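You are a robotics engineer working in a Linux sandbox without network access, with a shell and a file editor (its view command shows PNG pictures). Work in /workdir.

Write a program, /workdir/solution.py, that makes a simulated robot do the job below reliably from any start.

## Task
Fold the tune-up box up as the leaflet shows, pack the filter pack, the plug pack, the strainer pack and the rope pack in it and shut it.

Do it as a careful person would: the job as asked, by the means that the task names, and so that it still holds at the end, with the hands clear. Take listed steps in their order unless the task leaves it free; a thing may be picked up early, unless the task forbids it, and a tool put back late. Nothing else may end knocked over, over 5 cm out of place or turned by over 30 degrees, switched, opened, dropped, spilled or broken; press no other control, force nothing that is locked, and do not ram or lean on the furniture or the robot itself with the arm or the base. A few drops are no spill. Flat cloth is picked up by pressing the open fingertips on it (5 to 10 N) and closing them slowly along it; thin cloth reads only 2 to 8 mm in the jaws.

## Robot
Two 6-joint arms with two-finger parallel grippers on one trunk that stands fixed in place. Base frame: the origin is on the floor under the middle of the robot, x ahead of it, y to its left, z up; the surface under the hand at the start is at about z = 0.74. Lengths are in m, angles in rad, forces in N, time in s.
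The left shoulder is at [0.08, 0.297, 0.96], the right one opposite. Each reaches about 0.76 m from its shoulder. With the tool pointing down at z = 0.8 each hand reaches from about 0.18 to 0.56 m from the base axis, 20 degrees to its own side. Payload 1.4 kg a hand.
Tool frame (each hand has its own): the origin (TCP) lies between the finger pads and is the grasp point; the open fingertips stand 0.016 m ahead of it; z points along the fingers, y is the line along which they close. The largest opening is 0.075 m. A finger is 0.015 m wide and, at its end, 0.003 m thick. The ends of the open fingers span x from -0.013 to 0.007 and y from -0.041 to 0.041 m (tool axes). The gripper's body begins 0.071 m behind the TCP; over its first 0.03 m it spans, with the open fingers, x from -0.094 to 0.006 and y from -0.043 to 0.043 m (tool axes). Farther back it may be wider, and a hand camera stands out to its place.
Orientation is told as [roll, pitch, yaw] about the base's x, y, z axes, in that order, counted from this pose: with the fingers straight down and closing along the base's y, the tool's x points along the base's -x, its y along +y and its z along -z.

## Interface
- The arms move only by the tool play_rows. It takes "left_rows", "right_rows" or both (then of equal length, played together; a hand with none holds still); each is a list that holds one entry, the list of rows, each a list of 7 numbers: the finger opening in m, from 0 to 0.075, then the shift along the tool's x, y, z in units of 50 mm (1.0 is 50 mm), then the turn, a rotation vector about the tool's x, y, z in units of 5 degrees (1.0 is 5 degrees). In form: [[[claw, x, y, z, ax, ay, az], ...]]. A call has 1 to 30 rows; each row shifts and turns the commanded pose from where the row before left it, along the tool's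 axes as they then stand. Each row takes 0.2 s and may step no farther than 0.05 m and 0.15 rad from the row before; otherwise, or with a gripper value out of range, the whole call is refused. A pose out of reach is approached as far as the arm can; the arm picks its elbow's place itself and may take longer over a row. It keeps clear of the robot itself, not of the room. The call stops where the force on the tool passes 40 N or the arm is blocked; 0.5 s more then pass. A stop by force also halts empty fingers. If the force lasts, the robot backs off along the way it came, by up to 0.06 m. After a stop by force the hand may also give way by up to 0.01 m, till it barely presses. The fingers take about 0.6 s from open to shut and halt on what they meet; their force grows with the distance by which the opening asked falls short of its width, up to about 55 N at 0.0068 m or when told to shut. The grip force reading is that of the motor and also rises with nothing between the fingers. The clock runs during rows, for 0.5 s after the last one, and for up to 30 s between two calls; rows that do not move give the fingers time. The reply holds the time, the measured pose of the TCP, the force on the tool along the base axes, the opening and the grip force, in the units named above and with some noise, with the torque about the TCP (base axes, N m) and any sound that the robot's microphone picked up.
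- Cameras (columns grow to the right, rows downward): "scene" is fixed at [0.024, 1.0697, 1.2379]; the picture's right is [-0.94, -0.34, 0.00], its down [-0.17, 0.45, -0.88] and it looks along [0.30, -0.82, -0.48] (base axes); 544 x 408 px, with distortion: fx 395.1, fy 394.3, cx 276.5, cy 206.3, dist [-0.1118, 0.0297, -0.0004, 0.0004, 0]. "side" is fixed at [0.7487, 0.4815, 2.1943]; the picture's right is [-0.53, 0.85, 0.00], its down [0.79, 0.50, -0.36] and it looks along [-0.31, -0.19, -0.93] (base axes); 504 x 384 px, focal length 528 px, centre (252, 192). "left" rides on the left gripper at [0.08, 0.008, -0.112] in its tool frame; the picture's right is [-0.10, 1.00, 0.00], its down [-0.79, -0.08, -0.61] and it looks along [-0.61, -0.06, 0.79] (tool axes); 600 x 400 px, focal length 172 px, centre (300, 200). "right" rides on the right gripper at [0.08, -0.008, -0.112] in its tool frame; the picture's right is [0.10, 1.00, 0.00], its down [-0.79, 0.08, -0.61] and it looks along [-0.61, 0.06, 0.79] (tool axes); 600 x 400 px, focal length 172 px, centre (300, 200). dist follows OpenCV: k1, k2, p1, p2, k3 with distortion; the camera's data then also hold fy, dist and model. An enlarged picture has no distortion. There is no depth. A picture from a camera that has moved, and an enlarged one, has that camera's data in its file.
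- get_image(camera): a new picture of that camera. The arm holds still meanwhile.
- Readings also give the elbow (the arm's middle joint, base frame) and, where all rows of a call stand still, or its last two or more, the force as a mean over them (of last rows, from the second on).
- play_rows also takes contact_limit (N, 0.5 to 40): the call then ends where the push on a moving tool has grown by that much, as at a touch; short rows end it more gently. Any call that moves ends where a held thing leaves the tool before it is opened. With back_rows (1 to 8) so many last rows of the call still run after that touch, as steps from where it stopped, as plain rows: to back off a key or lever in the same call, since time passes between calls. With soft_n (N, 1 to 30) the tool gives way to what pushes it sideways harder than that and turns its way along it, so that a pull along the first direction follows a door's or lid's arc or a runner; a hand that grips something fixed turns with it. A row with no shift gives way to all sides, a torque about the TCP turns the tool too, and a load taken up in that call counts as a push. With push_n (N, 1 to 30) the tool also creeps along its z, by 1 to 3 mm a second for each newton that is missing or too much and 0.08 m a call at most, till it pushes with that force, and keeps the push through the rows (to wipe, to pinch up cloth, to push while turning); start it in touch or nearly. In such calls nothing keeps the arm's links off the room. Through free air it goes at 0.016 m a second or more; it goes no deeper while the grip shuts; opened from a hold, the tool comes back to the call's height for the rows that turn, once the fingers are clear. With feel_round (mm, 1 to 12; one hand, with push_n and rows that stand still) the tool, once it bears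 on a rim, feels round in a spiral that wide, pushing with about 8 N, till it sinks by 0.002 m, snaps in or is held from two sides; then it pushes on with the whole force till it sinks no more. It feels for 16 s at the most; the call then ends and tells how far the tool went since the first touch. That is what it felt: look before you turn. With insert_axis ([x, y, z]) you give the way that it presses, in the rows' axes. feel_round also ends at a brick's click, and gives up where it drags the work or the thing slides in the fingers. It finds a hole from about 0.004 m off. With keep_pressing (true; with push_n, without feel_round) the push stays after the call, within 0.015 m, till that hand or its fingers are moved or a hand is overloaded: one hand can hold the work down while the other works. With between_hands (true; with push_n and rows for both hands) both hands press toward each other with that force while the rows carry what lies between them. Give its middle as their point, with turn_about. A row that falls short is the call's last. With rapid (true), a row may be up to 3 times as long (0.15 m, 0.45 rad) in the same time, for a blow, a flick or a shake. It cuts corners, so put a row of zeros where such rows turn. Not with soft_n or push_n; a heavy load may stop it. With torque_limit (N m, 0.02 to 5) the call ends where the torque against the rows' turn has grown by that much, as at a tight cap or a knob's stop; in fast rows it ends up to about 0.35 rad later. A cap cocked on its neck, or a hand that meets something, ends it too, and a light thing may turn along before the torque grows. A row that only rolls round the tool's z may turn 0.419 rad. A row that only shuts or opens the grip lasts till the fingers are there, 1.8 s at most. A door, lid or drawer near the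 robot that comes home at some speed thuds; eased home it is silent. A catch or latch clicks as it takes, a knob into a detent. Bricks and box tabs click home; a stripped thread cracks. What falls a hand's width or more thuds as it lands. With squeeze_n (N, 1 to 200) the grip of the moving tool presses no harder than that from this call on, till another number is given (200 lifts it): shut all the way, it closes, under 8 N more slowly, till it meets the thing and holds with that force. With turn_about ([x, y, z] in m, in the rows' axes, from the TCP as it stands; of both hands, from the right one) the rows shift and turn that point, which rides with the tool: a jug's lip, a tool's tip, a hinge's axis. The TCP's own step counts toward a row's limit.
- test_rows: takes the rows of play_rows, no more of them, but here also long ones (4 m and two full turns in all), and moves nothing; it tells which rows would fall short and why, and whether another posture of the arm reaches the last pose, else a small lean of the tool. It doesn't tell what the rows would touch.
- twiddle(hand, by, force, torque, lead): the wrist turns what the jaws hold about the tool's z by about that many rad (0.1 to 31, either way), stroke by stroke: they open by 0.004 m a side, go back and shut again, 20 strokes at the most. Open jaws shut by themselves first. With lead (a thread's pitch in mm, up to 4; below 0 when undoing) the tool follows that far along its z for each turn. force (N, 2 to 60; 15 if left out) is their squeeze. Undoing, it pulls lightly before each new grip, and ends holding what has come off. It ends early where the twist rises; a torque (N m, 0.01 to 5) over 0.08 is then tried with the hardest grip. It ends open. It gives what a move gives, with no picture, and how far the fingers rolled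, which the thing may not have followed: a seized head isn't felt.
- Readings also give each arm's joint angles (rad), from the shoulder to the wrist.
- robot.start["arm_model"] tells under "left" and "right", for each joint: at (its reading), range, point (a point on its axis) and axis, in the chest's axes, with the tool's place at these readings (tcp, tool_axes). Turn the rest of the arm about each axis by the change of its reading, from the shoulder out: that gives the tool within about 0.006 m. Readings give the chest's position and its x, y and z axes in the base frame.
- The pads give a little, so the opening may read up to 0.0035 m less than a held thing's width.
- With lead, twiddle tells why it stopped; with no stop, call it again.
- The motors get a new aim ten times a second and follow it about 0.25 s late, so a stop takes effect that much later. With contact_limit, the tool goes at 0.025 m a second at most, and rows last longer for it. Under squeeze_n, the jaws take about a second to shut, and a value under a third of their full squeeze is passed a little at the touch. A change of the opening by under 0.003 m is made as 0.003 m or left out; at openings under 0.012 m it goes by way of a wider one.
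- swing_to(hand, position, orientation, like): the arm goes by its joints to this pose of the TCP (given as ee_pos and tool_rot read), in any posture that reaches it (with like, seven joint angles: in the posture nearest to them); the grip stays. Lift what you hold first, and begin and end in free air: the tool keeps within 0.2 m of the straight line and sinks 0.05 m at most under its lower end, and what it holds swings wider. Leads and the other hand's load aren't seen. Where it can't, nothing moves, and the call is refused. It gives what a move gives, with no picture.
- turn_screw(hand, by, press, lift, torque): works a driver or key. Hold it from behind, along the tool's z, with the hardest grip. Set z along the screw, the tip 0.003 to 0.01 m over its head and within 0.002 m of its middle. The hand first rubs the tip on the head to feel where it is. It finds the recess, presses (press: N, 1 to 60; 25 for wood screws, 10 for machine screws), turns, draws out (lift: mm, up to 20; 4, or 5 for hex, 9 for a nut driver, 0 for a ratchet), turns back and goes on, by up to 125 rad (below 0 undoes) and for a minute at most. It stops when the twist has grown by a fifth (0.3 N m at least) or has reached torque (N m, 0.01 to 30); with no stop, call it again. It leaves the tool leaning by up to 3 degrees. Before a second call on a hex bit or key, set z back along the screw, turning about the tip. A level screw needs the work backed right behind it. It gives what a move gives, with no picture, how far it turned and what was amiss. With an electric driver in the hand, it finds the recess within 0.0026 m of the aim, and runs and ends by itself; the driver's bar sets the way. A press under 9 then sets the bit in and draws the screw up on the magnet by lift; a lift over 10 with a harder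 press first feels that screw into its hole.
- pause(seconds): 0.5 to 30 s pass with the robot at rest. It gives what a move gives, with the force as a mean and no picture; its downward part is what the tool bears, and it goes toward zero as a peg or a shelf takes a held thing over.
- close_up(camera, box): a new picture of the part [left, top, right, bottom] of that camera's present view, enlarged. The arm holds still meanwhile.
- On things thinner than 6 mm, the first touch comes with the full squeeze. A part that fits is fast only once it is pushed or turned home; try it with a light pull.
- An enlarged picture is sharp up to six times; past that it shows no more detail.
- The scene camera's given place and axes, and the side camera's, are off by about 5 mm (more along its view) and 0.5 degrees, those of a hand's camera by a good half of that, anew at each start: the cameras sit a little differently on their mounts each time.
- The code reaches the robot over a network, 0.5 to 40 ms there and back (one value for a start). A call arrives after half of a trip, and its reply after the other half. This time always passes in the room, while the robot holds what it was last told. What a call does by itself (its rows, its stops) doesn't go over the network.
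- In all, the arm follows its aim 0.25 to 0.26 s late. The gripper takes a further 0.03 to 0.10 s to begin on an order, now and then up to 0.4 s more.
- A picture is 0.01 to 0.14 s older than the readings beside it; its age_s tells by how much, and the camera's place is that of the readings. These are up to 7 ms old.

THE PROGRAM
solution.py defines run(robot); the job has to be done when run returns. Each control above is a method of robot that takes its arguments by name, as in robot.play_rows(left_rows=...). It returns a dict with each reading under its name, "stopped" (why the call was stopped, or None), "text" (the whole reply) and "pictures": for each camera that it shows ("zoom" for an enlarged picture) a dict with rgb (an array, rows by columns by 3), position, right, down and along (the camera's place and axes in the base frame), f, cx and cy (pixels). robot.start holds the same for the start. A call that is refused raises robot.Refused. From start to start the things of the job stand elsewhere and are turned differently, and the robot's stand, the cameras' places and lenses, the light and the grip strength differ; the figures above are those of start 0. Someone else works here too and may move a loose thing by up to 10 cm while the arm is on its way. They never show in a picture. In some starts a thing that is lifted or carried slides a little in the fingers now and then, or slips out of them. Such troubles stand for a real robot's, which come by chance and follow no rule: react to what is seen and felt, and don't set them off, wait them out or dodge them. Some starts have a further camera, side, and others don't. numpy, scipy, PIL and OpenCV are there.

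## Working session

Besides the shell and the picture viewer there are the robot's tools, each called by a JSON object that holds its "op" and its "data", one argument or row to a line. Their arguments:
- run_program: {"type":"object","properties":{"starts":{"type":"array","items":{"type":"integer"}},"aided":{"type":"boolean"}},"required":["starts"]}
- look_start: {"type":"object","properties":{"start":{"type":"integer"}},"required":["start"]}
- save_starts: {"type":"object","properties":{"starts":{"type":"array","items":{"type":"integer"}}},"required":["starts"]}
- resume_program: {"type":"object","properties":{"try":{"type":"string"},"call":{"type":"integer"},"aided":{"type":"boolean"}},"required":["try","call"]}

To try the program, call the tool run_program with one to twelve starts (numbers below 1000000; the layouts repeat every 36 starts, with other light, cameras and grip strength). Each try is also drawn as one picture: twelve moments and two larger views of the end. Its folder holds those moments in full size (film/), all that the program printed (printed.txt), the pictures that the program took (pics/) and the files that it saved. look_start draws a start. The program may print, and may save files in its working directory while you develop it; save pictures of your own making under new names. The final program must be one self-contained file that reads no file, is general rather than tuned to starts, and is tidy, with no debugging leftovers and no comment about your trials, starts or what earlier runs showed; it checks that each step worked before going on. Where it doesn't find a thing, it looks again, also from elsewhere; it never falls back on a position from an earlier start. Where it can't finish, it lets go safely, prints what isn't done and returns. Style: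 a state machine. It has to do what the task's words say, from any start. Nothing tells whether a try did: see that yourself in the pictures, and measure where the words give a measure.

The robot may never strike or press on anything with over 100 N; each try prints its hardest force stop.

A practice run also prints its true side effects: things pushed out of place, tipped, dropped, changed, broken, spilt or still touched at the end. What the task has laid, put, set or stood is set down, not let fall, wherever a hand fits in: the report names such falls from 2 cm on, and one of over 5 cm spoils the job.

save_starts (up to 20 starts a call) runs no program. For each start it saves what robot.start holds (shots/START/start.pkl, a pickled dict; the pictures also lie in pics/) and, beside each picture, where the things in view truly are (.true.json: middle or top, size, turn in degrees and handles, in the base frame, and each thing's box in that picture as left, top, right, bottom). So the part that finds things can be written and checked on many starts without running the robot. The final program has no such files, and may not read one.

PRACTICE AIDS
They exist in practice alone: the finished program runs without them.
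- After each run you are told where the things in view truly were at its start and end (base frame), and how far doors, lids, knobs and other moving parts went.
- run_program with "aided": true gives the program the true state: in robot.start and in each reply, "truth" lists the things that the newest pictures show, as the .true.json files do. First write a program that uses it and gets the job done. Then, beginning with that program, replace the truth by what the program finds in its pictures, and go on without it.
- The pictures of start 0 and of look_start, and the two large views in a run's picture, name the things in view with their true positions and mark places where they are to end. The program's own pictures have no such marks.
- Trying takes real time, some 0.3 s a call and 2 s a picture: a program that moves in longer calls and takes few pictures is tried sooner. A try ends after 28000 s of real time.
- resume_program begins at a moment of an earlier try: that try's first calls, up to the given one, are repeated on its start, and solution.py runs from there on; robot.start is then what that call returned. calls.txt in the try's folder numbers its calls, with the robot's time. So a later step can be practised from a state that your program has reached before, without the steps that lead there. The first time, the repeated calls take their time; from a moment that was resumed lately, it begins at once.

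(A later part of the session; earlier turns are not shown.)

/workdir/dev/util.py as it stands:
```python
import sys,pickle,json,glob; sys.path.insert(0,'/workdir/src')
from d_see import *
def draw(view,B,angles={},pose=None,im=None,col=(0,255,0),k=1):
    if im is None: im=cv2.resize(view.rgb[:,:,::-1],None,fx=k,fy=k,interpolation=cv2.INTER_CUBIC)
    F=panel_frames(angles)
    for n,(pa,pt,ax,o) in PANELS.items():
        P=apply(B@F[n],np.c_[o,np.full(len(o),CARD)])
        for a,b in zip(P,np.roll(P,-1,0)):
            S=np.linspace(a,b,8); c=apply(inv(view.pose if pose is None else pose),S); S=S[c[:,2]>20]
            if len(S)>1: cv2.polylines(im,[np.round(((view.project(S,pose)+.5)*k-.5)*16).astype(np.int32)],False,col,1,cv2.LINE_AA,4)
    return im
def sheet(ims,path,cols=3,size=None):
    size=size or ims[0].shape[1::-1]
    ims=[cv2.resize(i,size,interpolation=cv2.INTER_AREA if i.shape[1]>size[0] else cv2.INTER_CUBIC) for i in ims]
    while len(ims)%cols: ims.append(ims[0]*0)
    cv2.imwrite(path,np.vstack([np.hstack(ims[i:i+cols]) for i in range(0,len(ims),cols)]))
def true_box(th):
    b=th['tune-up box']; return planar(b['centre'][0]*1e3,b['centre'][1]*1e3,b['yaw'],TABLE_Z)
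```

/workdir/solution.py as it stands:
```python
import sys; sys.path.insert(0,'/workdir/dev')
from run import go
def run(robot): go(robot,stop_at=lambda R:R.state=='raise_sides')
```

```bash
cd /workdir; cat src/i_pack.py src/j_job.py; cat dev/run.py
```

```text
from h_shut import *


# ---------------------------------------------------------------- packing

SEATS = {"filter": (25, -34, 0), "plug": (-57, -22, 90), "strainer": (-40, 51, 0), "rope": (40, 38, 0)}
PACK_SQUEEZE = 12.0
CARRY_HEIGHT = 68.0


def pack_balls(name, pose):
    """Balls that fill a pack."""
    half = half_size(name)
    radius = half.min()
    along, across = (np.linspace(radius - h, h - radius, math.ceil(h / radius)) for h in half[:2])
    return np.array([(*apply(pose, (a, b, 0)), radius + 1) for a in along for b in across])


def is_clear_of_walls(name, pose, margin):
    """Whether a pack, at a pose in the box, leaves room for the lid's wings and flap."""
    u, v, _ = apply(pose, CORNERS * half_size(name)).T
    return np.abs(u).max() <= 88 - margin and v.min() >= -75 + margin and v.max() <= 82 - margin


class Packer(Closer):
    def __init__(self, robot):
        super().__init__(robot)
        self.held = None                # hand, pack, and the tool's pose in the pack's frame

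    def is_seated(self, name):
        return name in self.packed and is_clear_of_walls(name, self.packed[name][0], 0)

    def is_free(self, name, pose, margin, blocks):
        """Whether a pack could lie there, over the table and clear of everything else."""
        balls = pack_balls(name, pose)
        gaps = [gap for n, gap in zip(blocks.names, blocks.gaps(balls)) if n != name]
        return min(map(self.inland, balls)) > 30 and min(gaps, default=99) > margin

    def seats(self, name):
        """Free places in the box: the planned one, or else the nearest others."""
        planned, box = SEATS[name], self.estimate.box()
        others = Blocks({n: block for n, block in self.blocks().blocks.items() if n in PACK_SIZES or n == "lid"})
        places = sorted(itertools.product(range(-70, 71, 7), range(-56, 64, 7), (0, 90)), key=lambda p: math.dist(p, planned))
        poses = (planar(*place, CARD + half_size(name)[2]) for place in (planned, *places))
        free = (box @ pose for pose in poses if is_clear_of_walls(name, pose, 6) and self.is_free(name, box @ pose, 6, others))
        return [pose @ planar(0, 0, turn) for pose in itertools.islice(free, 8) for turn in (0, 180)]

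    def parking_places(self, name):
        """Free places to the right of the work, the farthest first."""
        blocks = self.blocks()
        poses = (planar(x, y, yaw, TABLE_Z + half_size(name)[2]) for y in (-480, -430, -380) for x in range(260, 561, 30)
                 for yaw in (0, 180, 90, 270))
        return [pose for pose in poses if not self.is_in_the_way(name, pose) and self.is_free(name, pose, 38, blocks)]

    @staticmethod
    def is_in_the_way(name, pose):
        corners = apply(pose, CORNERS * half_size(name))
        return corners[:, 1].max() > -335 and corners[:, 0].min() < 610

    def plan_setting_down(self, hand, name, grasp, goals, blocks):
        """The first goal that the hand reaches with ease, else the easiest, as (ease, goal)."""
        rated = []
        for rank, goal in enumerate(goals):
            poses = [goal @ grasp, shift(0, 0, CARRY_HEIGHT) @ goal @ grasp]
            ease = self.ease(hand, poses, PACK_SIZES[name][1] + 6, [name, "table", "floor"], blocks, 5)
            rated.append((ease - 4 * (rank // 2) / len(goals), goal))
            if ease >= 5:
                break
        return max(rated, key=lambda option: option[0], default=(-99.0, None))

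    def plan_taking(self, name, goals):
        """Picks a hand, a grasp and an opening that also serve for one of the goals."""
        pose, half = self.pose_of(name), half_size(name)
        blocks, rated = self.blocks(), []
        for hand, side, pitch in itertools.product(HANDS, (-1, 1), range(-48, 37, 12)):
            grasp = tip_pose(aim(-Z, side * X) @ rot(Y, pitch), (0, 0, 17 - half[2]), (-3, 0, 6))
            poses = [pose @ grasp, shift(0, 0, CARRY_HEIGHT) @ pose @ grasp]
            for spare in (26, 14):
                gap = min(OPEN, 2 * half[1] + spare)
                ease = self.ease(hand, poses, gap, [name, "floor"], blocks, 4)
                if ease >= 0:
                    ease += self.plan_setting_down(hand, name, grasp, goals, blocks)[0]
                    rated.append((ease + 0.3 * spare - 0.05 * abs(pitch) - 4 * (hand == "left"), (hand, grasp, gap)))
                    break
        return self.best(rated, f"take the {name} pack")

    def take(self, name, hand, grasp, gap):
        self.park(other(hand))
        self.travel(hand, shift(0, 0, 58) @ self.pose_of(name) @ grasp, grip=gap)
        self.see_pack(hand, name, self.pose_of(name))
        T = self.pose_of(name) @ grasp
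        self.home_in(hand, shift(0, 0, 32) @ T, within=2)
        if self.go(hand, T, settle=1, contact_limit=15):
            raise Trouble(f"the fingers met something beside the {name} pack")
        self.hands.set_grip(hand, 0, squeeze_n=PACK_SQUEEZE)
        self.note("#took " + name, hand)
        self.held = hand, name, inv(self.pose_of(name)) @ self.where(hand)
        self.forget(name)
        self.check_hold()
        self.go(hand, shift(0, 0, CARRY_HEIGHT) @ self.where(hand), speed=100)
        self.check_hold()

    def holds_pack(self):
        return self.held is not None and abs(self.hands.gap(self.held[0]) - PACK_SIZES[self.held[1]][1]) < 7

    def check_hold(self):
        if not self.holds_pack():
            raise Trouble(f"the {self.held[1]} pack is not in the fingers")

    def set_down(self, goals, in_box):
        """Carries the held pack to one of the goals, lowers it until it bears, and lets go."""
        hand, name, grasp = self.held
        goal = self.best([self.plan_setting_down(hand, name, grasp, goals, self.blocks())], f"set the {name} pack down")
        box = self.estimate.box()
        self.travel(hand, shift(0, 0, CARRY_HEIGHT) @ goal @ grasp, load=pack_balls(name, inv(grasp)), speed=120)
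        self.check_hold()
        if in_box:
            self.look(hand)
            goal = self.estimate.box() @ inv(box) @ goal
        grasp = self.see_held(hand, name, grasp)
        for height, within in ((58, 2), (32, 1.5)) if in_box else ((32, 4),):
            self.home_in(hand, shift(0, 0, height) @ goal @ grasp, within=within)
            self.check_hold()
        self.go(hand, shift(0, 0, -2) @ goal @ grasp, settle=1, contact_limit=12)
        self.note("#down " + name, hand)
        if (self.where(hand) @ inv(grasp))[2, 3] > goal[2, 3] + 10:
            raise Trouble(f"the {name} pack met something on its way down")
        self.go(hand, grip=PACK_SIZES[name][1] + 7, settle=1, squeeze_n=200)
        self.held = None
        self.put(name, goal)
        self.go(hand, shift(0, 0, 75) @ self.where(hand), speed=80)
        self.spot_packs(hand, [name])

    def plan_fetching(self, name):
        """Picks a hand, a pose of its closed fingertips on a pack, and a pull toward its shoulder."""
        pose, blocks, rated = self.pose_of(name), self.blocks(), []
        top = apply(pose, half_size(name) * Z)
        for hand in HANDS:
            outward = heading(top - arm_base(hand))
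            pulls = [(length * (rot(Z, outward + aside) @ -X), length * cosd(aside))
                     for aside in range(-60, 61, 20) for length in (70, 110, 150)]
            pulls = [(pull, gain) for pull, gain in pulls
                     if all(self.is_free(name, shift(s * pull) @ pose, 5 + 20 * s, blocks) for s in (0.25, 0.5, 0.75, 1))]
            for tilt, camera in itertools.product((15, 30, 40, 50, 58, 65), (-100, -75, -50, 0, 50, 75, 100)):
                T = tip_pose(leaning(tilt, outward + 180, outward + 180 + camera), top, TIP_POINT)
                ease = self.ease(hand, [T, shift(0, 0, 40) @ T], 0, [name], blocks, 12)
                for pull, gain in pulls if ease >= 0 else ():
                    along = self.ease(hand, [shift(s * pull) @ T for s in (0.5, 1)], 0, [name], blocks)
                    rated.append((min(ease, along) + 0.1 * gain - 0.1 * tilt - 15 * (hand == "left"), (hand, T, pull)))
        return self.best(rated, f"reach the {name} pack")

    def fetch(self, name, hand, T, pull):
        """Slides a pack that can't be gripped where it lies."""
        pose = self.pose_of(name)
        self.park(other(hand))
        self.travel(hand, shift(0, 0, 40) @ T, grip=0)
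        self.see_pack(hand, name, pose)
        self.stroke(hand, shift(self.pose_of(name)[:3, 3] - pose[:3, 3]) @ T, pull, 6)
        self.put(name, shift(pull) @ self.pose_of(name))
        if self.spot_packs(hand, [name]):
            self.find_packs([name])
from i_pack import *


# ---------------------------------------------------------------- the job

WORKPLACE = [(400, 50, 0)]
EARS = ("near back ear", "far back ear", "near front ear", "far front ear")
LID_FOLDS = (("far wing", 82, WORKPLACE), ("flap", 44, WORKPLACE), ("near wing", 82, [(360, 0, 0), (460, -25, 20)]))
PACKING_PLACE = (390, -25, 0)
MOST_TROUBLES = 25


class Job(Packer):
    """The state machine. Each state checks its own result, does one thing toward it, and names the next state."""

    def __init__(self, robot):
        super().__init__(robot)
        self.state = "survey"
        self.tries = {}
        self.learnt = set()
        self.front_locked = False

    def attempt(self, what, most):
        self.tries[what] = self.tries.get(what, 0) + 1
        if self.tries[what] > most:
            raise GiveUp(f"can't {what}")

    def angle(self, crease):
        angles = self.estimate.angles()
        return angles[crease] + angles["inner"] * (crease == "ridge")

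    def fold(self, crease, liked, hands=HANDS):
        self.attempt("fold the " + crease, 14)
        self.bend(self.settle(lambda: self.plan_straddle(crease, hands), liked))

    def learn_hands(self):
        for hand in HANDS:
            if hand not in self.learnt and self.learn_fingertips(hand):
                self.learnt.add(hand)

    def survey(self):
        self.attempt("find the things", 3)
        self.find_box()
        self.find_leaflet([self.view(camera) for camera in ("scene", *HANDS)])
        self.spot_packs("scene", PACK_SIZES, 30.0)
        self.find_table_edges([view for hand in HANDS for view in self.learn_arm(hand)])
        self.learn_hands()
        self.park("right")
        self.find_packs(PACK_SIZES)
        return "make_room"

    def make_room(self):
        """Moves the packs out of the way of the folding."""
        names = [name for name in PACK_SIZES if name in self.things and self.is_in_the_way(name, self.pose_of(name))]
        names.sort(key=lambda name: self.pose_of(name)[1, 3])
        if self.held:
            self.set_down(self.parking_places(self.held[1]), in_box=False)
        elif not self.take_any(names, self.parking_places) and not self.fetch_any(names):
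            return "raise_sides"
        return "make_room"

    def take_any(self, names, goals_for):
        for name in names:
            with contextlib.suppress(NoRoom):
                way = self.plan_taking(name, goals_for(name))
                self.attempt(f"carry the {name} pack", 10)
                self.take(name, *way)
                return True
        return False

    def fetch_any(self, names):
        for name in names:
            with contextlib.suppress(NoRoom):
                way = self.plan_fetching(name)
                self.attempt(f"fetch the {name} pack", 6)
                self.fetch(name, *way)
                return True
        return False

    def raise_sides(self):
        flat = [side for side in SIDES[::-1] if self.angle(side) < 76]
        if not flat:
            self.learn_hands()
            return "turn_ears"
        if any(self.angle(side) > 60 for side in SIDES):
            self.fold(flat[0], WORKPLACE if flat[0] == "far side" else [(400, 50, 20), (400, 50, -20)])
            return "raise_sides"
        for side in sorted(flat, key=self.angle, reverse=True):
            with contextlib.suppress(NoRoom):
                self.fold(side, WORKPLACE)
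                return "raise_sides"
        self.attempt("draw the blank nearer", 4)
        self.pull_in()
        return "raise_sides"

    def turn_ears(self):
        ear = next((ear for ear in EARS if self.angle(ear) < 68), None)
        if ear is None:
            return "roll_front_wall"
        self.attempt(f"turn the {ear} in", 4)
        if "back" in ear:
            self.turn_back_ear(ear, *self.settle(lambda: self.plan_back_ear(ear), WORKPLACE))
        else:
            self.turn_front_ear(ear, *self.settle(lambda: self.plan_front_ear(ear), WORKPLACE))
        return "turn_ears"

    def roll_front_wall(self):
        """The inner wall is first creased a little, so that a fingertip gets under it."""
        if self.angle("ridge") < 14 and self.angle("front") < FLAT:
            self.fold("ridge", WORKPLACE, ("left",))
            return "roll_front_wall"
        hold = self.settle(self.plan_front, WORKPLACE)
        self.attempt("lock the front wall", 5)
        return "raise_back_wall" if self.roll_front(hold) else "roll_front_wall"

    def raise_back_wall(self):
        if self.estimate.lying_on == "back":
            return "fold_lid_edges"
        way = self.settle(lambda: self.plan_rock((93, 43), (88, 41)), [(380, 25, 0)])
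        self.attempt("raise the back wall", 6)
        self.rock(*way)
        return "raise_back_wall"

    def fold_lid_edges(self):
        """With the tray tipped up, the lid lies on the table, where its wings and flap can be folded."""
        for crease, least, liked in LID_FOLDS:
            if self.angle(crease) < least:
                if self.estimate.lying_on != "back":
                    return "raise_back_wall"
                self.fold(crease, liked)
                return "fold_lid_edges"
        return "set_tray_down"

    def set_tray_down(self):
        if self.estimate.lying_on == "floor":
            return "pack"
        way = self.settle(lambda: self.plan_rock((0,)), [(380, 25, 0)])
        self.attempt("set the tray down", 4)
        self.rock(*way)
        return "set_tray_down"

    def pack(self):
        names = [name for name in PACK_SIZES if not self.is_seated(name)]
        if not names:
            return "shut_lid"
        if self.held:
            try:
                self.set_down(self.seats(self.held[1]), in_box=True)
            except NoRoom:
                self.set_down(self.parking_places(self.held[1]), in_box=False)
        elif not self.packed and sum(apart(self.estimate.box(), planar(*PACKING_PLACE, TABLE_Z))) > 45:
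            self.attempt("bring the box near", 4)
            self.drag(planar(*PACKING_PLACE, TABLE_Z))
        elif not (self.take_any(names[:1], self.seats) or self.take_any(names[:1], self.parking_places)
                  or self.fetch_any(names[:1]) or self.take_any(names[1:], self.seats) or self.fetch_any(names[1:])):
            raise NoRoom(f"no way to the {names[0]} pack")
        return "pack"

    def shut_lid(self):
        ways = self.settle(self.plan_shutting, [PACKING_PLACE])
        self.attempt("shut the lid", 4)
        self.shut(*ways)
        return "check_lid"

    def check_lid(self):
        for hand in HANDS[::-1]:
            self.park(hand)
        self.hands.pause(15)
        self.disturbed("back", "lid")
        self.refind_box([self.overview(130), *map(self.view, HANDS)])
        return "done" if self.angle("back") > 80 and self.angle("back") + self.angle("lid") > 172 else "shut_lid"

    def let_go(self):
        """Frees the hands, except from a pack that is still held, and takes them up and away."""
        if not self.holds_pack():
            self.held = None
        for hand in HANDS:
            if self.where(hand)[2, 3] < TABLE_Z + 130:
                carrying = self.held is not None and self.held[0] == hand
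                with contextlib.suppress(Trouble):
                    self.lift_off(hand, 70, gap=None if carrying else min(OPEN, self.hands.gap(hand) + 22))
        for hand in HANDS:
            if self.held is None or self.held[0] != hand:
                self.park(hand)

    def recover(self):
        """Lets go, and finds the box and the packs anew."""
        self.let_go()
        if self.state != "survey":
            self.disturbed()
            self.refind_box([self.overview(130), *map(self.view, HANDS)])
            loose = [name for name in PACK_SIZES if name not in self.packed and (self.held is None or name != self.held[1])]
            self.find_packs(loose)

    def give_up(self, reason):
        with contextlib.suppress(Trouble):
            self.let_go()
            if self.held:
                self.set_down(self.parking_places(self.held[1]), in_box=False)
                self.let_go()
        print(f"Not done: stopped at '{self.state.replace('_', ' ')}' ({reason}).")

    def run(self):
        troubled = False
        while self.state != "done":
            try:
                if troubled:
                    self.attempt("get over the troubles", MOST_TROUBLES)
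                    self.recover()
                    troubled = False
                self.state = self.step()
            except Trouble as trouble:
                print(f"{self.state}: {trouble}")
                troubled = True
            except GiveUp as reason:
                self.give_up(reason)
                return
        print("The box is folded, packed and shut.")

    def step(self):
        return getattr(self, self.state)()


def run(robot):
    Job(robot).run()
"""Development wrapper: logs, saves views and states. solution.py: from run import *"""
import sys; sys.path.insert(0,'/workdir/src'); sys.path.insert(0,'/workdir/dev')
import builtins,pickle,os,copy,time,glob
def ints(v): return ','.join(str(int(round(x))) for x in v)
builtins.ints=ints
from j_job import *
from util import draw,sheet,true_box
np.set_printoptions(precision=1,suppress=True,linewidth=200)
NAMES={'left side':'near side','right side':'far side','left front ear':'near front ear','right front ear':'far front ear','left back ear':'near back ear','right back ear':'far back ear','front wall':'front','wall top':'ridge','inner wall':'inner','back wall':'back','lid':'lid','lid flap':'flap','left lid wing':'near wing','right lid wing':'far wing'}
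SHORT={'near side':'nS','far side':'fS','near front ear':'nFE','far front ear':'fFE','near back ear':'nBE','far back ear':'fBE','front':'F','ridge':'R','inner':'I','back':'B','lid':'L','flap':'T','near wing':'nW','far wing':'fW'}
def true_angles(reply): return {NAMES[t['name'][12:]]:t['now'] for t in reply.get('truth',[]) if t['name'][12:] in NAMES}
def tthing(reply,name='tune-up box'): return next((t for t in reply.get('truth',[]) if t['name']==name),None)
class Counting:
    def __init__(s,r): s.r=r; s.n=0; s.start=r.start; s.Refused=r.Refused; s.last=r.start
    def __getattr__(s,k):
        f=getattr(s.r,k)
        if not callable(f): return f
        def g(**a): s.n+=1; s.last=f(**a); return s.last
        return g
class Dev(Job):
    """Everything goes to log.txt; only lines that matter are printed."""
    stop_at=None; keep_views=True
    def __init__(s,robot):
        if 'left_ee_pos' not in robot.start: robot.start=robot.pause(seconds=0.5)
        super().__init__(Counting(robot)); s.ang={}; s.shown={}; s.k=0; s.tb=None; s.logf=open('log.txt','w')
        mv=s.hands.move
        def loud(*a,**k):
            r=mv(*a,**k)
            if r: s.note('#   !! '+r[:110])
            return r
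        s.hands.move=loud
    def truth(s):
        r=s.hands.robot.last; s.ang.update(true_angles(r)); s.tb=tthing(r) or s.tb
    def note(s,text,*hands):
        s.truth(); r=s.hands.reply; out=f"[{s.hands.robot.n}] {r['time']:.0f}s {text.lstrip('#')}"
        new=[k for k in CREASES if k in s.ang and abs(s.ang[k]-s.shown.get(k,0))>1.5]; s.shown.update({k:s.ang[k] for k in new})
        if new: out+=' {'+' '.join(f'{SHORT[k]}={s.ang[k]:.0f}' for k in new)+'}'
        for h in hands:
            T=inv(s.estimate.box())@s.where(h); Bx=s.estimate.box()[:3,:3]
            out+=f" | {h[0]} {ints(apply(T,(1,0,TIP)))} F={ints(Bx.T@s.hands.force(h))} g={s.hands.gap(h):.1f}/{r[h+'_grip_force']:.0f}N"
        if hands and r.get('heard'): out+=f" heard={r['heard']}"
        s.logf.write(out+'\n'); s.logf.flush()
    def view(s,cam,around=None):
        v=super().view(cam,around); s.truth(); s.k+=1; v.k=s.k; v.truth=s.hands.robot.last.get('truth')
        return v
    def dump(s,views,tag):
        if not s.keep_views: return
        vs=[]
        for v in views:
            w=copy.copy(v); w.hsv=w.card=w.warm=None; w.rgb=cv2.imencode('.png',v.rgb)[1]; w.hidden=np.packbits(v.hidden>.5); w.robot=np.packbits(v.robot>0); vs.append(w)
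        pickle.dump(dict(views=vs,est=s.estimate,unsure=s.unsure,things=s.things,packed=s.packed,ang=s.ang,box=s.tb),open(f'{tag}{views[-1].k:03d}.pkl','wb'))
    def fit_box(s,views,span,turn):
        s.dump(views,'v'); u=set(s.unsure); ok=super().fit_box(views,span,turn); E=s.estimate; a=E.angles(); b=s.tb
        off=[f"{SHORT[k]}={a[k]:.0f}"+(f"/{s.ang[k]:.0f}" if k in s.ang else '') for k in CREASES if k in u or (k in s.ang and abs(a[k]-s.ang[k])>6)]
        err=E.x[E.part['place']]-[b['centre'][0]*1e3,b['centre'][1]*1e3,b['yaw']] if b and E.lying_on=='floor' else None
        s.note(f"#   v{views[-1].k} at {ints(E.x[E.part['place']])} {' '.join(off)}"+(f" ERR {ints(err)}" if err is not None and (np.abs(err)>(7,7,2)).any() else ''))
        return ok
    def sight(s,view,name,doubt):
        s.dump([view],'p'); ok=super().sight(view,name,doubt); t=tthing({'truth':view.truth or []},name+' pack')
        if ok and t: P=s.pose_of(name); s.note(f"#   p{view.k} {name} off by {ints(P[:2,3]-np.array(t['centre'][:2])*1e3)} {wrap(heading(P[:,0])-t['yaw'],180):.0f}")
        return ok
    def see_held(s,hand,name,grasp):
        g=super().see_held(hand,name,grasp); return g
    def find_table_edges(s,views):
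        s.dump(views,'e'); super().find_table_edges(views); s.note('edges '+' '.join(f'{o:.0f}/{heading(n):.1f}' for n,o in s.edges))
    def recover(s):
        s.note('RECOVER '+s.why); super().recover()
    why=''
    def step(s):
        if s.stop_at and s.stop_at(s): raise SystemExit
        s.save(); s.note('== '+s.state); t=time.process_time()
        try: return super().step()
        except Trouble as e: s.why=str(e); raise
    SAVED=('estimate','things','packed','gains','unsure','calm','edges','held','state','tries','learnt','ang','k')
    def save(s):
        d={k:getattr(s,k) for k in s.SAVED}; d['hands']=(s.hands.told,s.hands.grip); d['pics']={k:dict(p,rgb=np.zeros_like(p['rgb'])[:,:,:1].repeat(3,2)) for k,p in s.hands.robot.start['pictures'].items()}
        import gzip; pickle.dump(d,gzip.open(f's{s.hands.robot.n:04d}.pkl','wb',1))
    def load(s,run,n):
        import gzip; d=pickle.load(gzip.open(glob.glob(f'/workdir/runs/{run}_start*/s{n:04d}.pkl')[0],'rb'))
        s.hands.told,s.hands.grip=d.pop('hands')
        for k,p in d.pop('pics').items(): s.hands.robot.start.setdefault('pictures',{})[k]=p
        s.__dict__.update(d); s.hands.robot.n+=n
def go(robot,resume=None,stop_at=None,tweak=None):
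    R=Dev(robot); R.stop_at=stop_at
    if resume: R.load(*resume)
    if tweak: tweak(R)
    try: R.run()
    except SystemExit: pass
    finally: R.note('END '+R.state); print('END',R.state,R.hands.robot.n)
    return R
def load_views(path):
    d=pickle.load(open(path,'rb'))
    for v in d['views']:
        v.rgb=cv2.imdecode(v.rgb,1); h,w=v.rgb.shape[:2]
        v.hidden=np.unpackbits(v.hidden)[:h*w].reshape(h,w).astype(np.float32); v.robot=np.unpackbits(v.robot)[:h*w].reshape(h,w)
        v.hsv=cv2.cvtColor(cv2.GaussianBlur(v.rgb.astype(np.float32)/255,(0,0),0.6),cv2.COLOR_RGB2HSV).transpose(2,0,1)
        v.card=card_likeness(v.rgb); v.warm=v.rgb[...,0].astype(np.float32)-v.rgb[...,2]
    return d
```

```bash
cd /workdir; cat src/g_fold.py | head -330
```

```text
from f_zeyes import *


# ---------------------------------------------------------------- folding

TIP_POINT = np.array([1.0, 0.0, TIP])
TIP_CORNERS = cuboid((-6, 6), (-3, 3), (0,))
EVERYTHING = ("table", *PANELS)
FLAT = 6.0
HOVER = 6.0
EAR_PEAK = 148.0
FORK_ANGLE = 85.0
ARMS_APART = 20.0
BACK_AT_REST = 39.0
LOCKED = {"front": 90, "ridge": 80, "inner": 99, "near side": 90, "far side": 90, "near front ear": 90, "far front ear": 90}
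SIDES = ("near side", "far side")
STATIONS = list(itertools.product(range(320, 521, 20), range(-50, 151, 25), range(-30, 31, 10)))

# The inner fingertip's way round the front crease: its place and its push (inward, upward), the hand's outward
# lean and its opening. The front wall stays short of upright, or it would wedge between the side walls.
FRONT_SWEEP = ((-124, 4, 0, 0, 35, 0), (-107, 3, 2, 0, 35, 0), (-100, 18, 2, 0, 35, 0), (-88, 38, 2, 0, 35, 0),
               (-72, 58, 2, 0, 35, 10), (-42, 79, 2, 0, 35, 30), (-9, 88, 2, -1, 35, 48), (18, 86, 1.5, -2, 35, 52),
               (34, 72, 0.5, -4, 28, 52), (37, 55, -1, -5, 18, 50), (32, 37, -3, -5, 8, 43), (23, 24, -3, -3, 0, 32),
               (12, 18, -2, -1, 0, 19))
PALM_EDGE = np.array([-94.0, 0.0, -71.0])


def outward_of(crease):
    """The way from a crease to its panel's free edge, in the flat blank."""
    return np.cross(Z, PANELS[crease][2])


def width_of(crease):
    _, point, _, outline = PANELS[crease]
    return 58.3 if crease == "ridge" else ((outline - point[:2]) @ outward_of(crease)[:2]).max()


def spot_on(crease, along, out):
    """A point of the flat blank's underside, so far along a crease and out from it."""
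    _, point, axis, _ = PANELS[crease]
    return (point + along * np.abs(axis) + out * outward_of(crease)) * (1, 1, 0)


class Straddle:
    """Open fingers astride a crease: the inner one stands on the flat card, the outer one beyond the free edge."""

    def __init__(self, estimate, hand, crease, along, side, pitch):
        self.estimate, self.hand, self.crease = estimate, hand, crease
        self.along, self.side, self.pitch = along, side, pitch
        self.place()

    def place(self):
        """Lays out the inner fingertip's spot, as far from the crease as the opening allows."""
        parent, _, axis, _ = PANELS[self.crease]
        F = self.estimate.frames()[parent]
        angles = self.estimate.angles()
        self.angle = angles[self.crease] + angles["inner"] * (self.crease == "ridge")
        self.width = width_of(self.crease)
        spare = 4.5 if self.angle < FLAT else 6.0
        self.inset = min(0.85 * self.width, OPEN - spare - self.width * cosd(0.88 * self.angle))
        self.point = apply(F, spot_on(self.crease, self.along, -self.inset) + CARD * Z)
        self.axis, self.out = F[:3, :3] @ axis, F[:3, :3] @ outward_of(self.crease)
        self.upright = aim(-Z, self.side * self.axis) @ rot(Y, self.pitch)
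        self.outer_point = self.point + OPEN * self.out

    def inner_tip(self, gap):
        x = np.interp(self.pitch, (-5, 5), (-5, 7))
        return np.array([x, -np.sign(self.upright[:, 1] @ self.out) * gap / 2, TIP])

    def pose(self, roll, gap=OPEN, height=0.0):
        return tip_pose(rot(self.axis, roll) @ self.upright, self.point + height * Z, self.inner_tip(gap))

    def stand_at(self, T, gap):
        """Takes over the spot where the inner fingertip really stands."""
        self.point = apply(T, self.inner_tip(gap))

    def stuck_gap(self, roll, first_roll=0.0):
        """The opening at a roll, while the free edge keeps the place on the outer pad that it had at first."""
        across = self.width * sind(self.angle - first_roll) + self.inset * (sind(roll) - sind(first_roll)) - CARD
        return self.inset * cosd(roll) + math.sqrt(max(self.width ** 2 - across ** 2, 0))


class Folder(Eyes):
    # -- choosing postures

    def low_panels(self):
        """The table and the panels that lie on it."""
        return ["table"] + [name for name, slab in zip(PANELS, panel_slabs(self.estimate.frames()))
                            if slab[:, 2].max() < TABLE_Z + 14]

    def floor_holds(self, hand, spots, blocks):
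        """Ways to hold the floor down with closed fingers, each as (ease, cost, pose)."""
        box, low, holds = self.estimate.box(), self.low_panels(), []
        for (cost, spot), (tilt, R) in itertools.product(spots, leanings((0, 15, 28))):
            if R[1, 2] * side_of(hand) < 0.01 and self.inland(apply(box, (*spot, 0))) > 15:
                T = tip_pose(R, apply(box, (*spot, CARD)), TIP_POINT)
                holds.append((self.ease(hand, [T], 0, low, blocks), cost + 0.12 * tilt, T))
        return holds

    def plan_together(self, hand, jobs, holds, what):
        """Picks a hold for the other hand and, for each job, one of its ways (ease, cost, balls, details)."""
        jobs = [[way for way in ways if way[0] >= 0] for ways in jobs]
        rated = []
        for ease, cost, T in sorted((hold for hold in holds if hold[0] >= 0), key=lambda hold: hold[1] - hold[0])[:60]:
            holder = coarse_balls(other(hand), T, 0)
            picks = []
            for ways in jobs:
                rooms = [min(ease, way[0], ball_gap(way[2], holder) - 12) for way in ways]
                picks.append(max(((room - way[1] if room >= 0 else -99.0, way[3]) for room, way in zip(rooms, ways)),
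                                 key=lambda pick: pick[0], default=(-99.0, None)))
            rated.append((min(score for score, _ in picks) - cost, (T, [details for _, details in picks])))
        return self.best(rated, what)

    def way_through(self, hand, poses, gaps, touched, blocks, cost, details):
        ease = self.ease(hand, poses, max(gaps), touched, blocks)
        balls = np.vstack([coarse_balls(hand, T, gap) for T, gap in zip(poses, gaps)]) if ease >= 0 else None
        return ease, cost, balls, details

    # -- holding the blank down

    def press(self, hand, R, point, force, **options):
        """Turns the tool about the point where it touches, and presses down there."""
        T = tip_pose(R, apply(self.where(hand), point), point)
        return self.go(hand, self.pushing(hand, T, -force * Z, point), **{"speed": 60.0, "settle": 1, **options})

    def bear_down(self, hand, T, force, point=TIP_POINT, within=1.5):
        """Sets a point of the fingers down at a pose, feels the touch and presses."""
        self.home_in(hand, shift(0, 0, HOVER) @ T, within=within)
        free = self.hands.force(hand)[2]
        for depth in (3, 6, 9):
            self.go(hand, shift(0, 0, -depth) @ T, speed=25, settle=1)
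            if self.hands.force(hand)[2] > 4.5 + max(free, 0):
                break
        else:
            raise Trouble("the fingers found nothing to press on")
        self.note(f"#touched {depth}", hand)
        self.press(hand, T[:3, :3], point, force + 0.3 * (force - self.hands.force(hand)[2]))
        self.note("#pressed", hand)

    def hold_down(self, hand, T):
        self.bear_down(hand, self.hover_over(hand, T, 60, 0), 17, within=4)
        self.note("#hold", hand)

    def lift_off(self, hand, height=60.0, gap=None):
        """Stops pressing, opens if asked to, and rises from where the hand really is."""
        T = shift(0, 0, 3) @ self.where(hand)
        self.go(hand, T, speed=120, settle=1)
        if gap is not None:
            self.hands.set_grip(hand, gap, squeeze_n=200)
        self.go(hand, shift(0, 0, height) @ T, speed=120)
        self.rebase(hand)

    # -- folding a panel up with one hand

    def plan_straddle(self, crease, hands=HANDS):
        blocks, rated = self.blocks(), []
        middle, span = (237, 25) if "wing" in crease else (0, 20 if crease == "ridge" else 50)
        for hand, side, pitch, along in itertools.product(hands, (-1, 1), (-20, -10, 0, 10, 20), (-span, 0, span)):
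            p = Straddle(self.estimate, hand, crease, middle + along, side, pitch)
            if self.inland(p.point) > 12 and (p.angle >= FLAT or abs(self.inland(p.outer_point)) > 10):
                poses = [p.pose(-3, height=40), p.pose(-3, height=-8), p.pose(43, 62), p.pose(37, 13)]
                detour = apart(self.where(hand), p.pose(0))[1]
                rated.append((self.ease(hand, poses, OPEN, EVERYTHING, blocks, 20) - 0.25 * abs(pitch) - 0.02 * abs(along)
                              - 0.03 * detour, p))
        return self.best(rated, "fold the " + crease)

    def roll_through(self, p, stages, force, grip=None, **options):
        """Takes the hand through (roll, opening) stages while its inner fingertip keeps pressing."""
        p.stand_at(self.where(p.hand), self.hands.gap(p.hand))
        aims = [self.pushing(p.hand, p.pose(roll, gap), -force * Z, p.inner_tip(gap)) for roll, gap in stages]
        self.go(p.hand, *aims, grip=grip or [gap for _, gap in stages], **{"speed": 45.0, "turn": 20.0, **options})
        self.note(f"#roll {stages[-1][0]}", p.hand)

    def level(self, p):
        """Rolls a hand that stands on its outer fingertip until the inner one bears most of the load."""
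        aimed, middle = self.aimed(p.hand), apply(self.where(p.hand), p.inner_tip(0))
        for roll in np.arange(0.4, 6, 0.4):
            if np.dot(self.hands.reply[p.hand + "_wrist_torque"], p.axis) < 0:
                return
            self.go(p.hand, turn_about(middle, p.axis, roll) @ aimed, settle=1)
            self.note(f"#level {roll:.1f} lever {1000 * np.dot(self.hands.reply[p.hand + '_wrist_torque'], p.axis) / self.hands.force(p.hand)[2]:.0f}")

    def prise(self, p):
        """Stands the outer finger on the table, squeezes the edge of a flat panel and rolls it up a little."""
        self.bear_down(p.hand, p.pose(-4), 22, p.inner_tip(-OPEN))
        self.level(p)
        self.go(p.hand, grip=p.width + 4, settle=3, squeeze_n=16)
        self.note("#shut", p.hand)
        if self.hands.gap(p.hand) > p.width + 8:
            self.roll_up(p, ((4, 12), (19, 26), (32, 38))[:2 + (p.crease == "ridge")], 21, 16, 14)

    def lever(self, p):
        """Takes a panel by its edge, which stands clear of the table or juts out over it."""
        roll = 0.0 if p.angle >= FLAT else -9.0
        self.bear_down(p.hand, p.pose(roll), 18, p.inner_tip(OPEN))
        self.roll_through(p, [(roll, p.stuck_gap(roll, roll))], 18, grip=34, settle=3, squeeze_n=9)
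        self.roll_up(p, ((10, 20), (30, 40)), 17, 9, 20, roll)

    def roll_up(self, p, legs, force, squeeze, turn, first_roll=0.0):
        """Rolls a panel up by its edge, which sticks to the outer finger."""
        for rolls in legs:
            stages = [(roll, p.stuck_gap(roll, first_roll) - 1.5) for roll in rolls]
            self.roll_through(p, stages, force, grip=stages[-1][1] - 12, squeeze_n=squeeze, turn=turn)
        self.hands.pause(5)
        self.note("held", p.hand)
        self.roll_through(p, [(legs[-1][-1] - 3, OPEN)], 6, squeeze_n=200, settle=1)
        self.go(p.hand, p.pose(legs[-1][-1] - 8, height=30), speed=100)

    def clamp(self, p, fully):
        """Bends a raised panel over with the outer finger: to a right angle, or as far as it goes."""
        roll = 35.0 if fully else 16.0
        self.bear_down(p.hand, p.pose(0), 16, p.inner_tip(OPEN))
        parallel = p.inset * cosd(roll) + 5
        self.roll_through(p, [(0, 66), (9, 54), (min(roll, 18), 0.5 * (54 + parallel))], 16, squeeze_n=14)
        if fully:
            self.roll_through(p, [(roll, parallel)], 15)
            self.roll_through(p, [(roll, 13)], 15)
        self.hands.pause(10)
        self.note("held", p.hand)
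        self.roll_through(p, [(roll, 48), (12, 68)], 8, squeeze_n=200)

    def bend(self, p):
        """One go at bending a panel farther over."""
        self.park(other(p.hand))
        self.travel(p.hand, p.pose(0, height=65), grip=OPEN)
        self.look(p.hand)
        p.place()
        self.disturbed(p.crease)
        if p.angle >= 39:
            self.clamp(p, fully=p.crease != "flap")
        elif p.angle >= FLAT or self.inland(p.outer_point) < 0:
            self.lever(p)
        else:
            self.prise(p)
        self.go(p.hand, shift(0, 0, 25) @ self.where(p.hand), p.pose(0, height=70), grip=OPEN, speed=100, settle=1,
                squeeze_n=200)
        self.rebase(p.hand)
        self.look(p.hand)

    # -- moving the blank

    def take_wall(self, hand, grasp, gap, squeeze):
        """Grips a wall by its faces, at a pose given relative to the floor."""
        self.travel(hand, self.estimate.frames()["floor"] @ grasp @ shift(0, 0, -45), grip=gap)
        self.look(hand)
        self.home_in(hand, self.estimate.frames()["floor"] @ grasp, within=2)
        self.hands.set_grip(hand, 0, squeeze_n=squeeze)
        self.note("#gripped", hand)
        if not 1.2 < self.hands.gap(hand) < 14:
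            raise Trouble("the fingers missed the wall")

    def fits(self, place):
        """Whether the blank, as it is folded now, could lie at a place."""
        move = place @ inv(self.estimate.box())
        frames = self.estimate.frames()
        edges = apply(move, edge_points(frames))
        middles = [apply(move @ frames[name], point) for name, point in (("back", (0, 110, 0)), (self.estimate.lying_on, (0, 0, 0)))]
        return (min(map(self.inland, middles)) > 75
                and Blocks({**TRUNK, **self.things}).gaps(np.c_[edges, np.full(len(edges), 8.0)]).min() > 0)

    def plan_drag(self, goal):
        """Picks a hand and its grasp on a raised side wall, relative to the floor."""
        box, floor, angles, rated = self.estimate.box(), self.estimate.frames()["floor"], self.estimate.angles(), []
        if not all(self.fits(blend(box, goal, s)) for s in (1, 0.75, 0.5, 0.3)):
            raise NoRoom("something is in the blank's way")
        blocks, upright = self.blocks(), floor[:3, :3].T @ box[:3, :3]
        walls = [wall for wall in SIDES if angles[wall] > 60]
        for hand, wall, along, side, pitch in itertools.product(HANDS, walls, (-40, 0, 40), (-1, 1), (-20, 0, 20)):
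            point = apply(panel_frames(angles)[wall], spot_on(wall, along, 28) + CARD / 2 * Z)
            grasp = tip_pose(upright @ aim(-Z, side * Y) @ rot(Y, pitch), point, TIP_POINT)
            poses = [floor @ grasp @ shift(0, 0, -45), floor @ grasp]
            ease = min(self.ease(hand, poses, 30, [*SIDES, *self.low_panels()], blocks),
                       *(self.joint_room(hand, blend(box, goal, s) @ inv(box) @ floor @ grasp) - 5 for s in (0.5, 1)))
            rated.append((ease - 0.1 * abs(pitch) - 5 * (hand == "right") if ease >= 0 else -99, (hand, grasp)))
        return self.best(rated, "take hold of the blank")

    def drag(self, goal):
        """Takes a raised side wall by its faces and slides the blank to a new place."""
        hand, grasp = self.plan_drag(goal)
        self.park(other(hand))
        self.take_wall(hand, grasp, 36, 25)
        box = self.estimate.box()
        grasp = inv(box) @ self.where(hand)
        self.disturbed(*(SIDES if self.estimate.angles()["front"] < 60 else ()), drift=8)
        self.go(hand, *[blend(box, goal, s) @ grasp for s in np.linspace(0, 1, 6)[1:]], speed=90, turn=20, settle=2)
        self.note("dragged", hand)
        self.estimate.move_box(self.where(hand) @ inv(grasp))
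        self.go(hand, self.where(hand), grip=30, settle=2, squeeze_n=200)
        self.go(hand, self.where(hand) @ shift(0, 0, -60), speed=120, settle=1)
        self.rebase(hand)
        self.look(hand)

    def settle(self, plan, liked):
        """Returns a plan for a step. If there is none here, the blank is first moved to a place that has one,
        as near as may be to one of the liked places (x, y, yaw)."""
        try:
            return plan()
        except NoRoom:
            here = self.estimate.box()
        places = sorted(STATIONS, key=lambda place: min(np.linalg.norm(np.subtract(place, p) / (20, 45, 10)) for p in liked))
        places = (place for place in (planar(*p, TABLE_Z) for p in places) if self.fits(place))
        for place in itertools.islice(places, 24):
            try:
                self.plan_drag(place)
                self.estimate.move_box(place)
                self.fussiness = 2.0
                plan()
            except NoRoom:
                continue
            finally:
                self.estimate.move_box(here)
                self.fussiness = 0.0
            self.drag(place)
            return plan()
        raise NoRoom("there is no place on the table for this step")

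    def stroke(self, hand, T, way, force):
        """Sets the closed fingertips down at a pose and draws them along, pressing lightly."""
        self.home_in(hand, shift(0, 0, HOVER) @ T, within=2)
        aims = [self.pushing(hand, shift(s * way) @ T, -force * Z, TIP_POINT) for s in np.linspace(0, 1, 5)]
        self.go(hand, aims[0], speed=25, settle=1)
        self.note("pressed", hand)
        self.go(hand, *aims[1:], speed=50, settle=1)
        self.note("pulled", hand)
        self.lift_off(hand)

    def pull_in(self):
        """Stands the fingertips on the table behind the flat blank and draws it nearer by its edge."""
        box, blocks, rated = self.estimate.box(), self.blocks(), []
        length = min(max(box[0, 3] - 425, 40), self.inland(box[:3, 3]) - 125)
```

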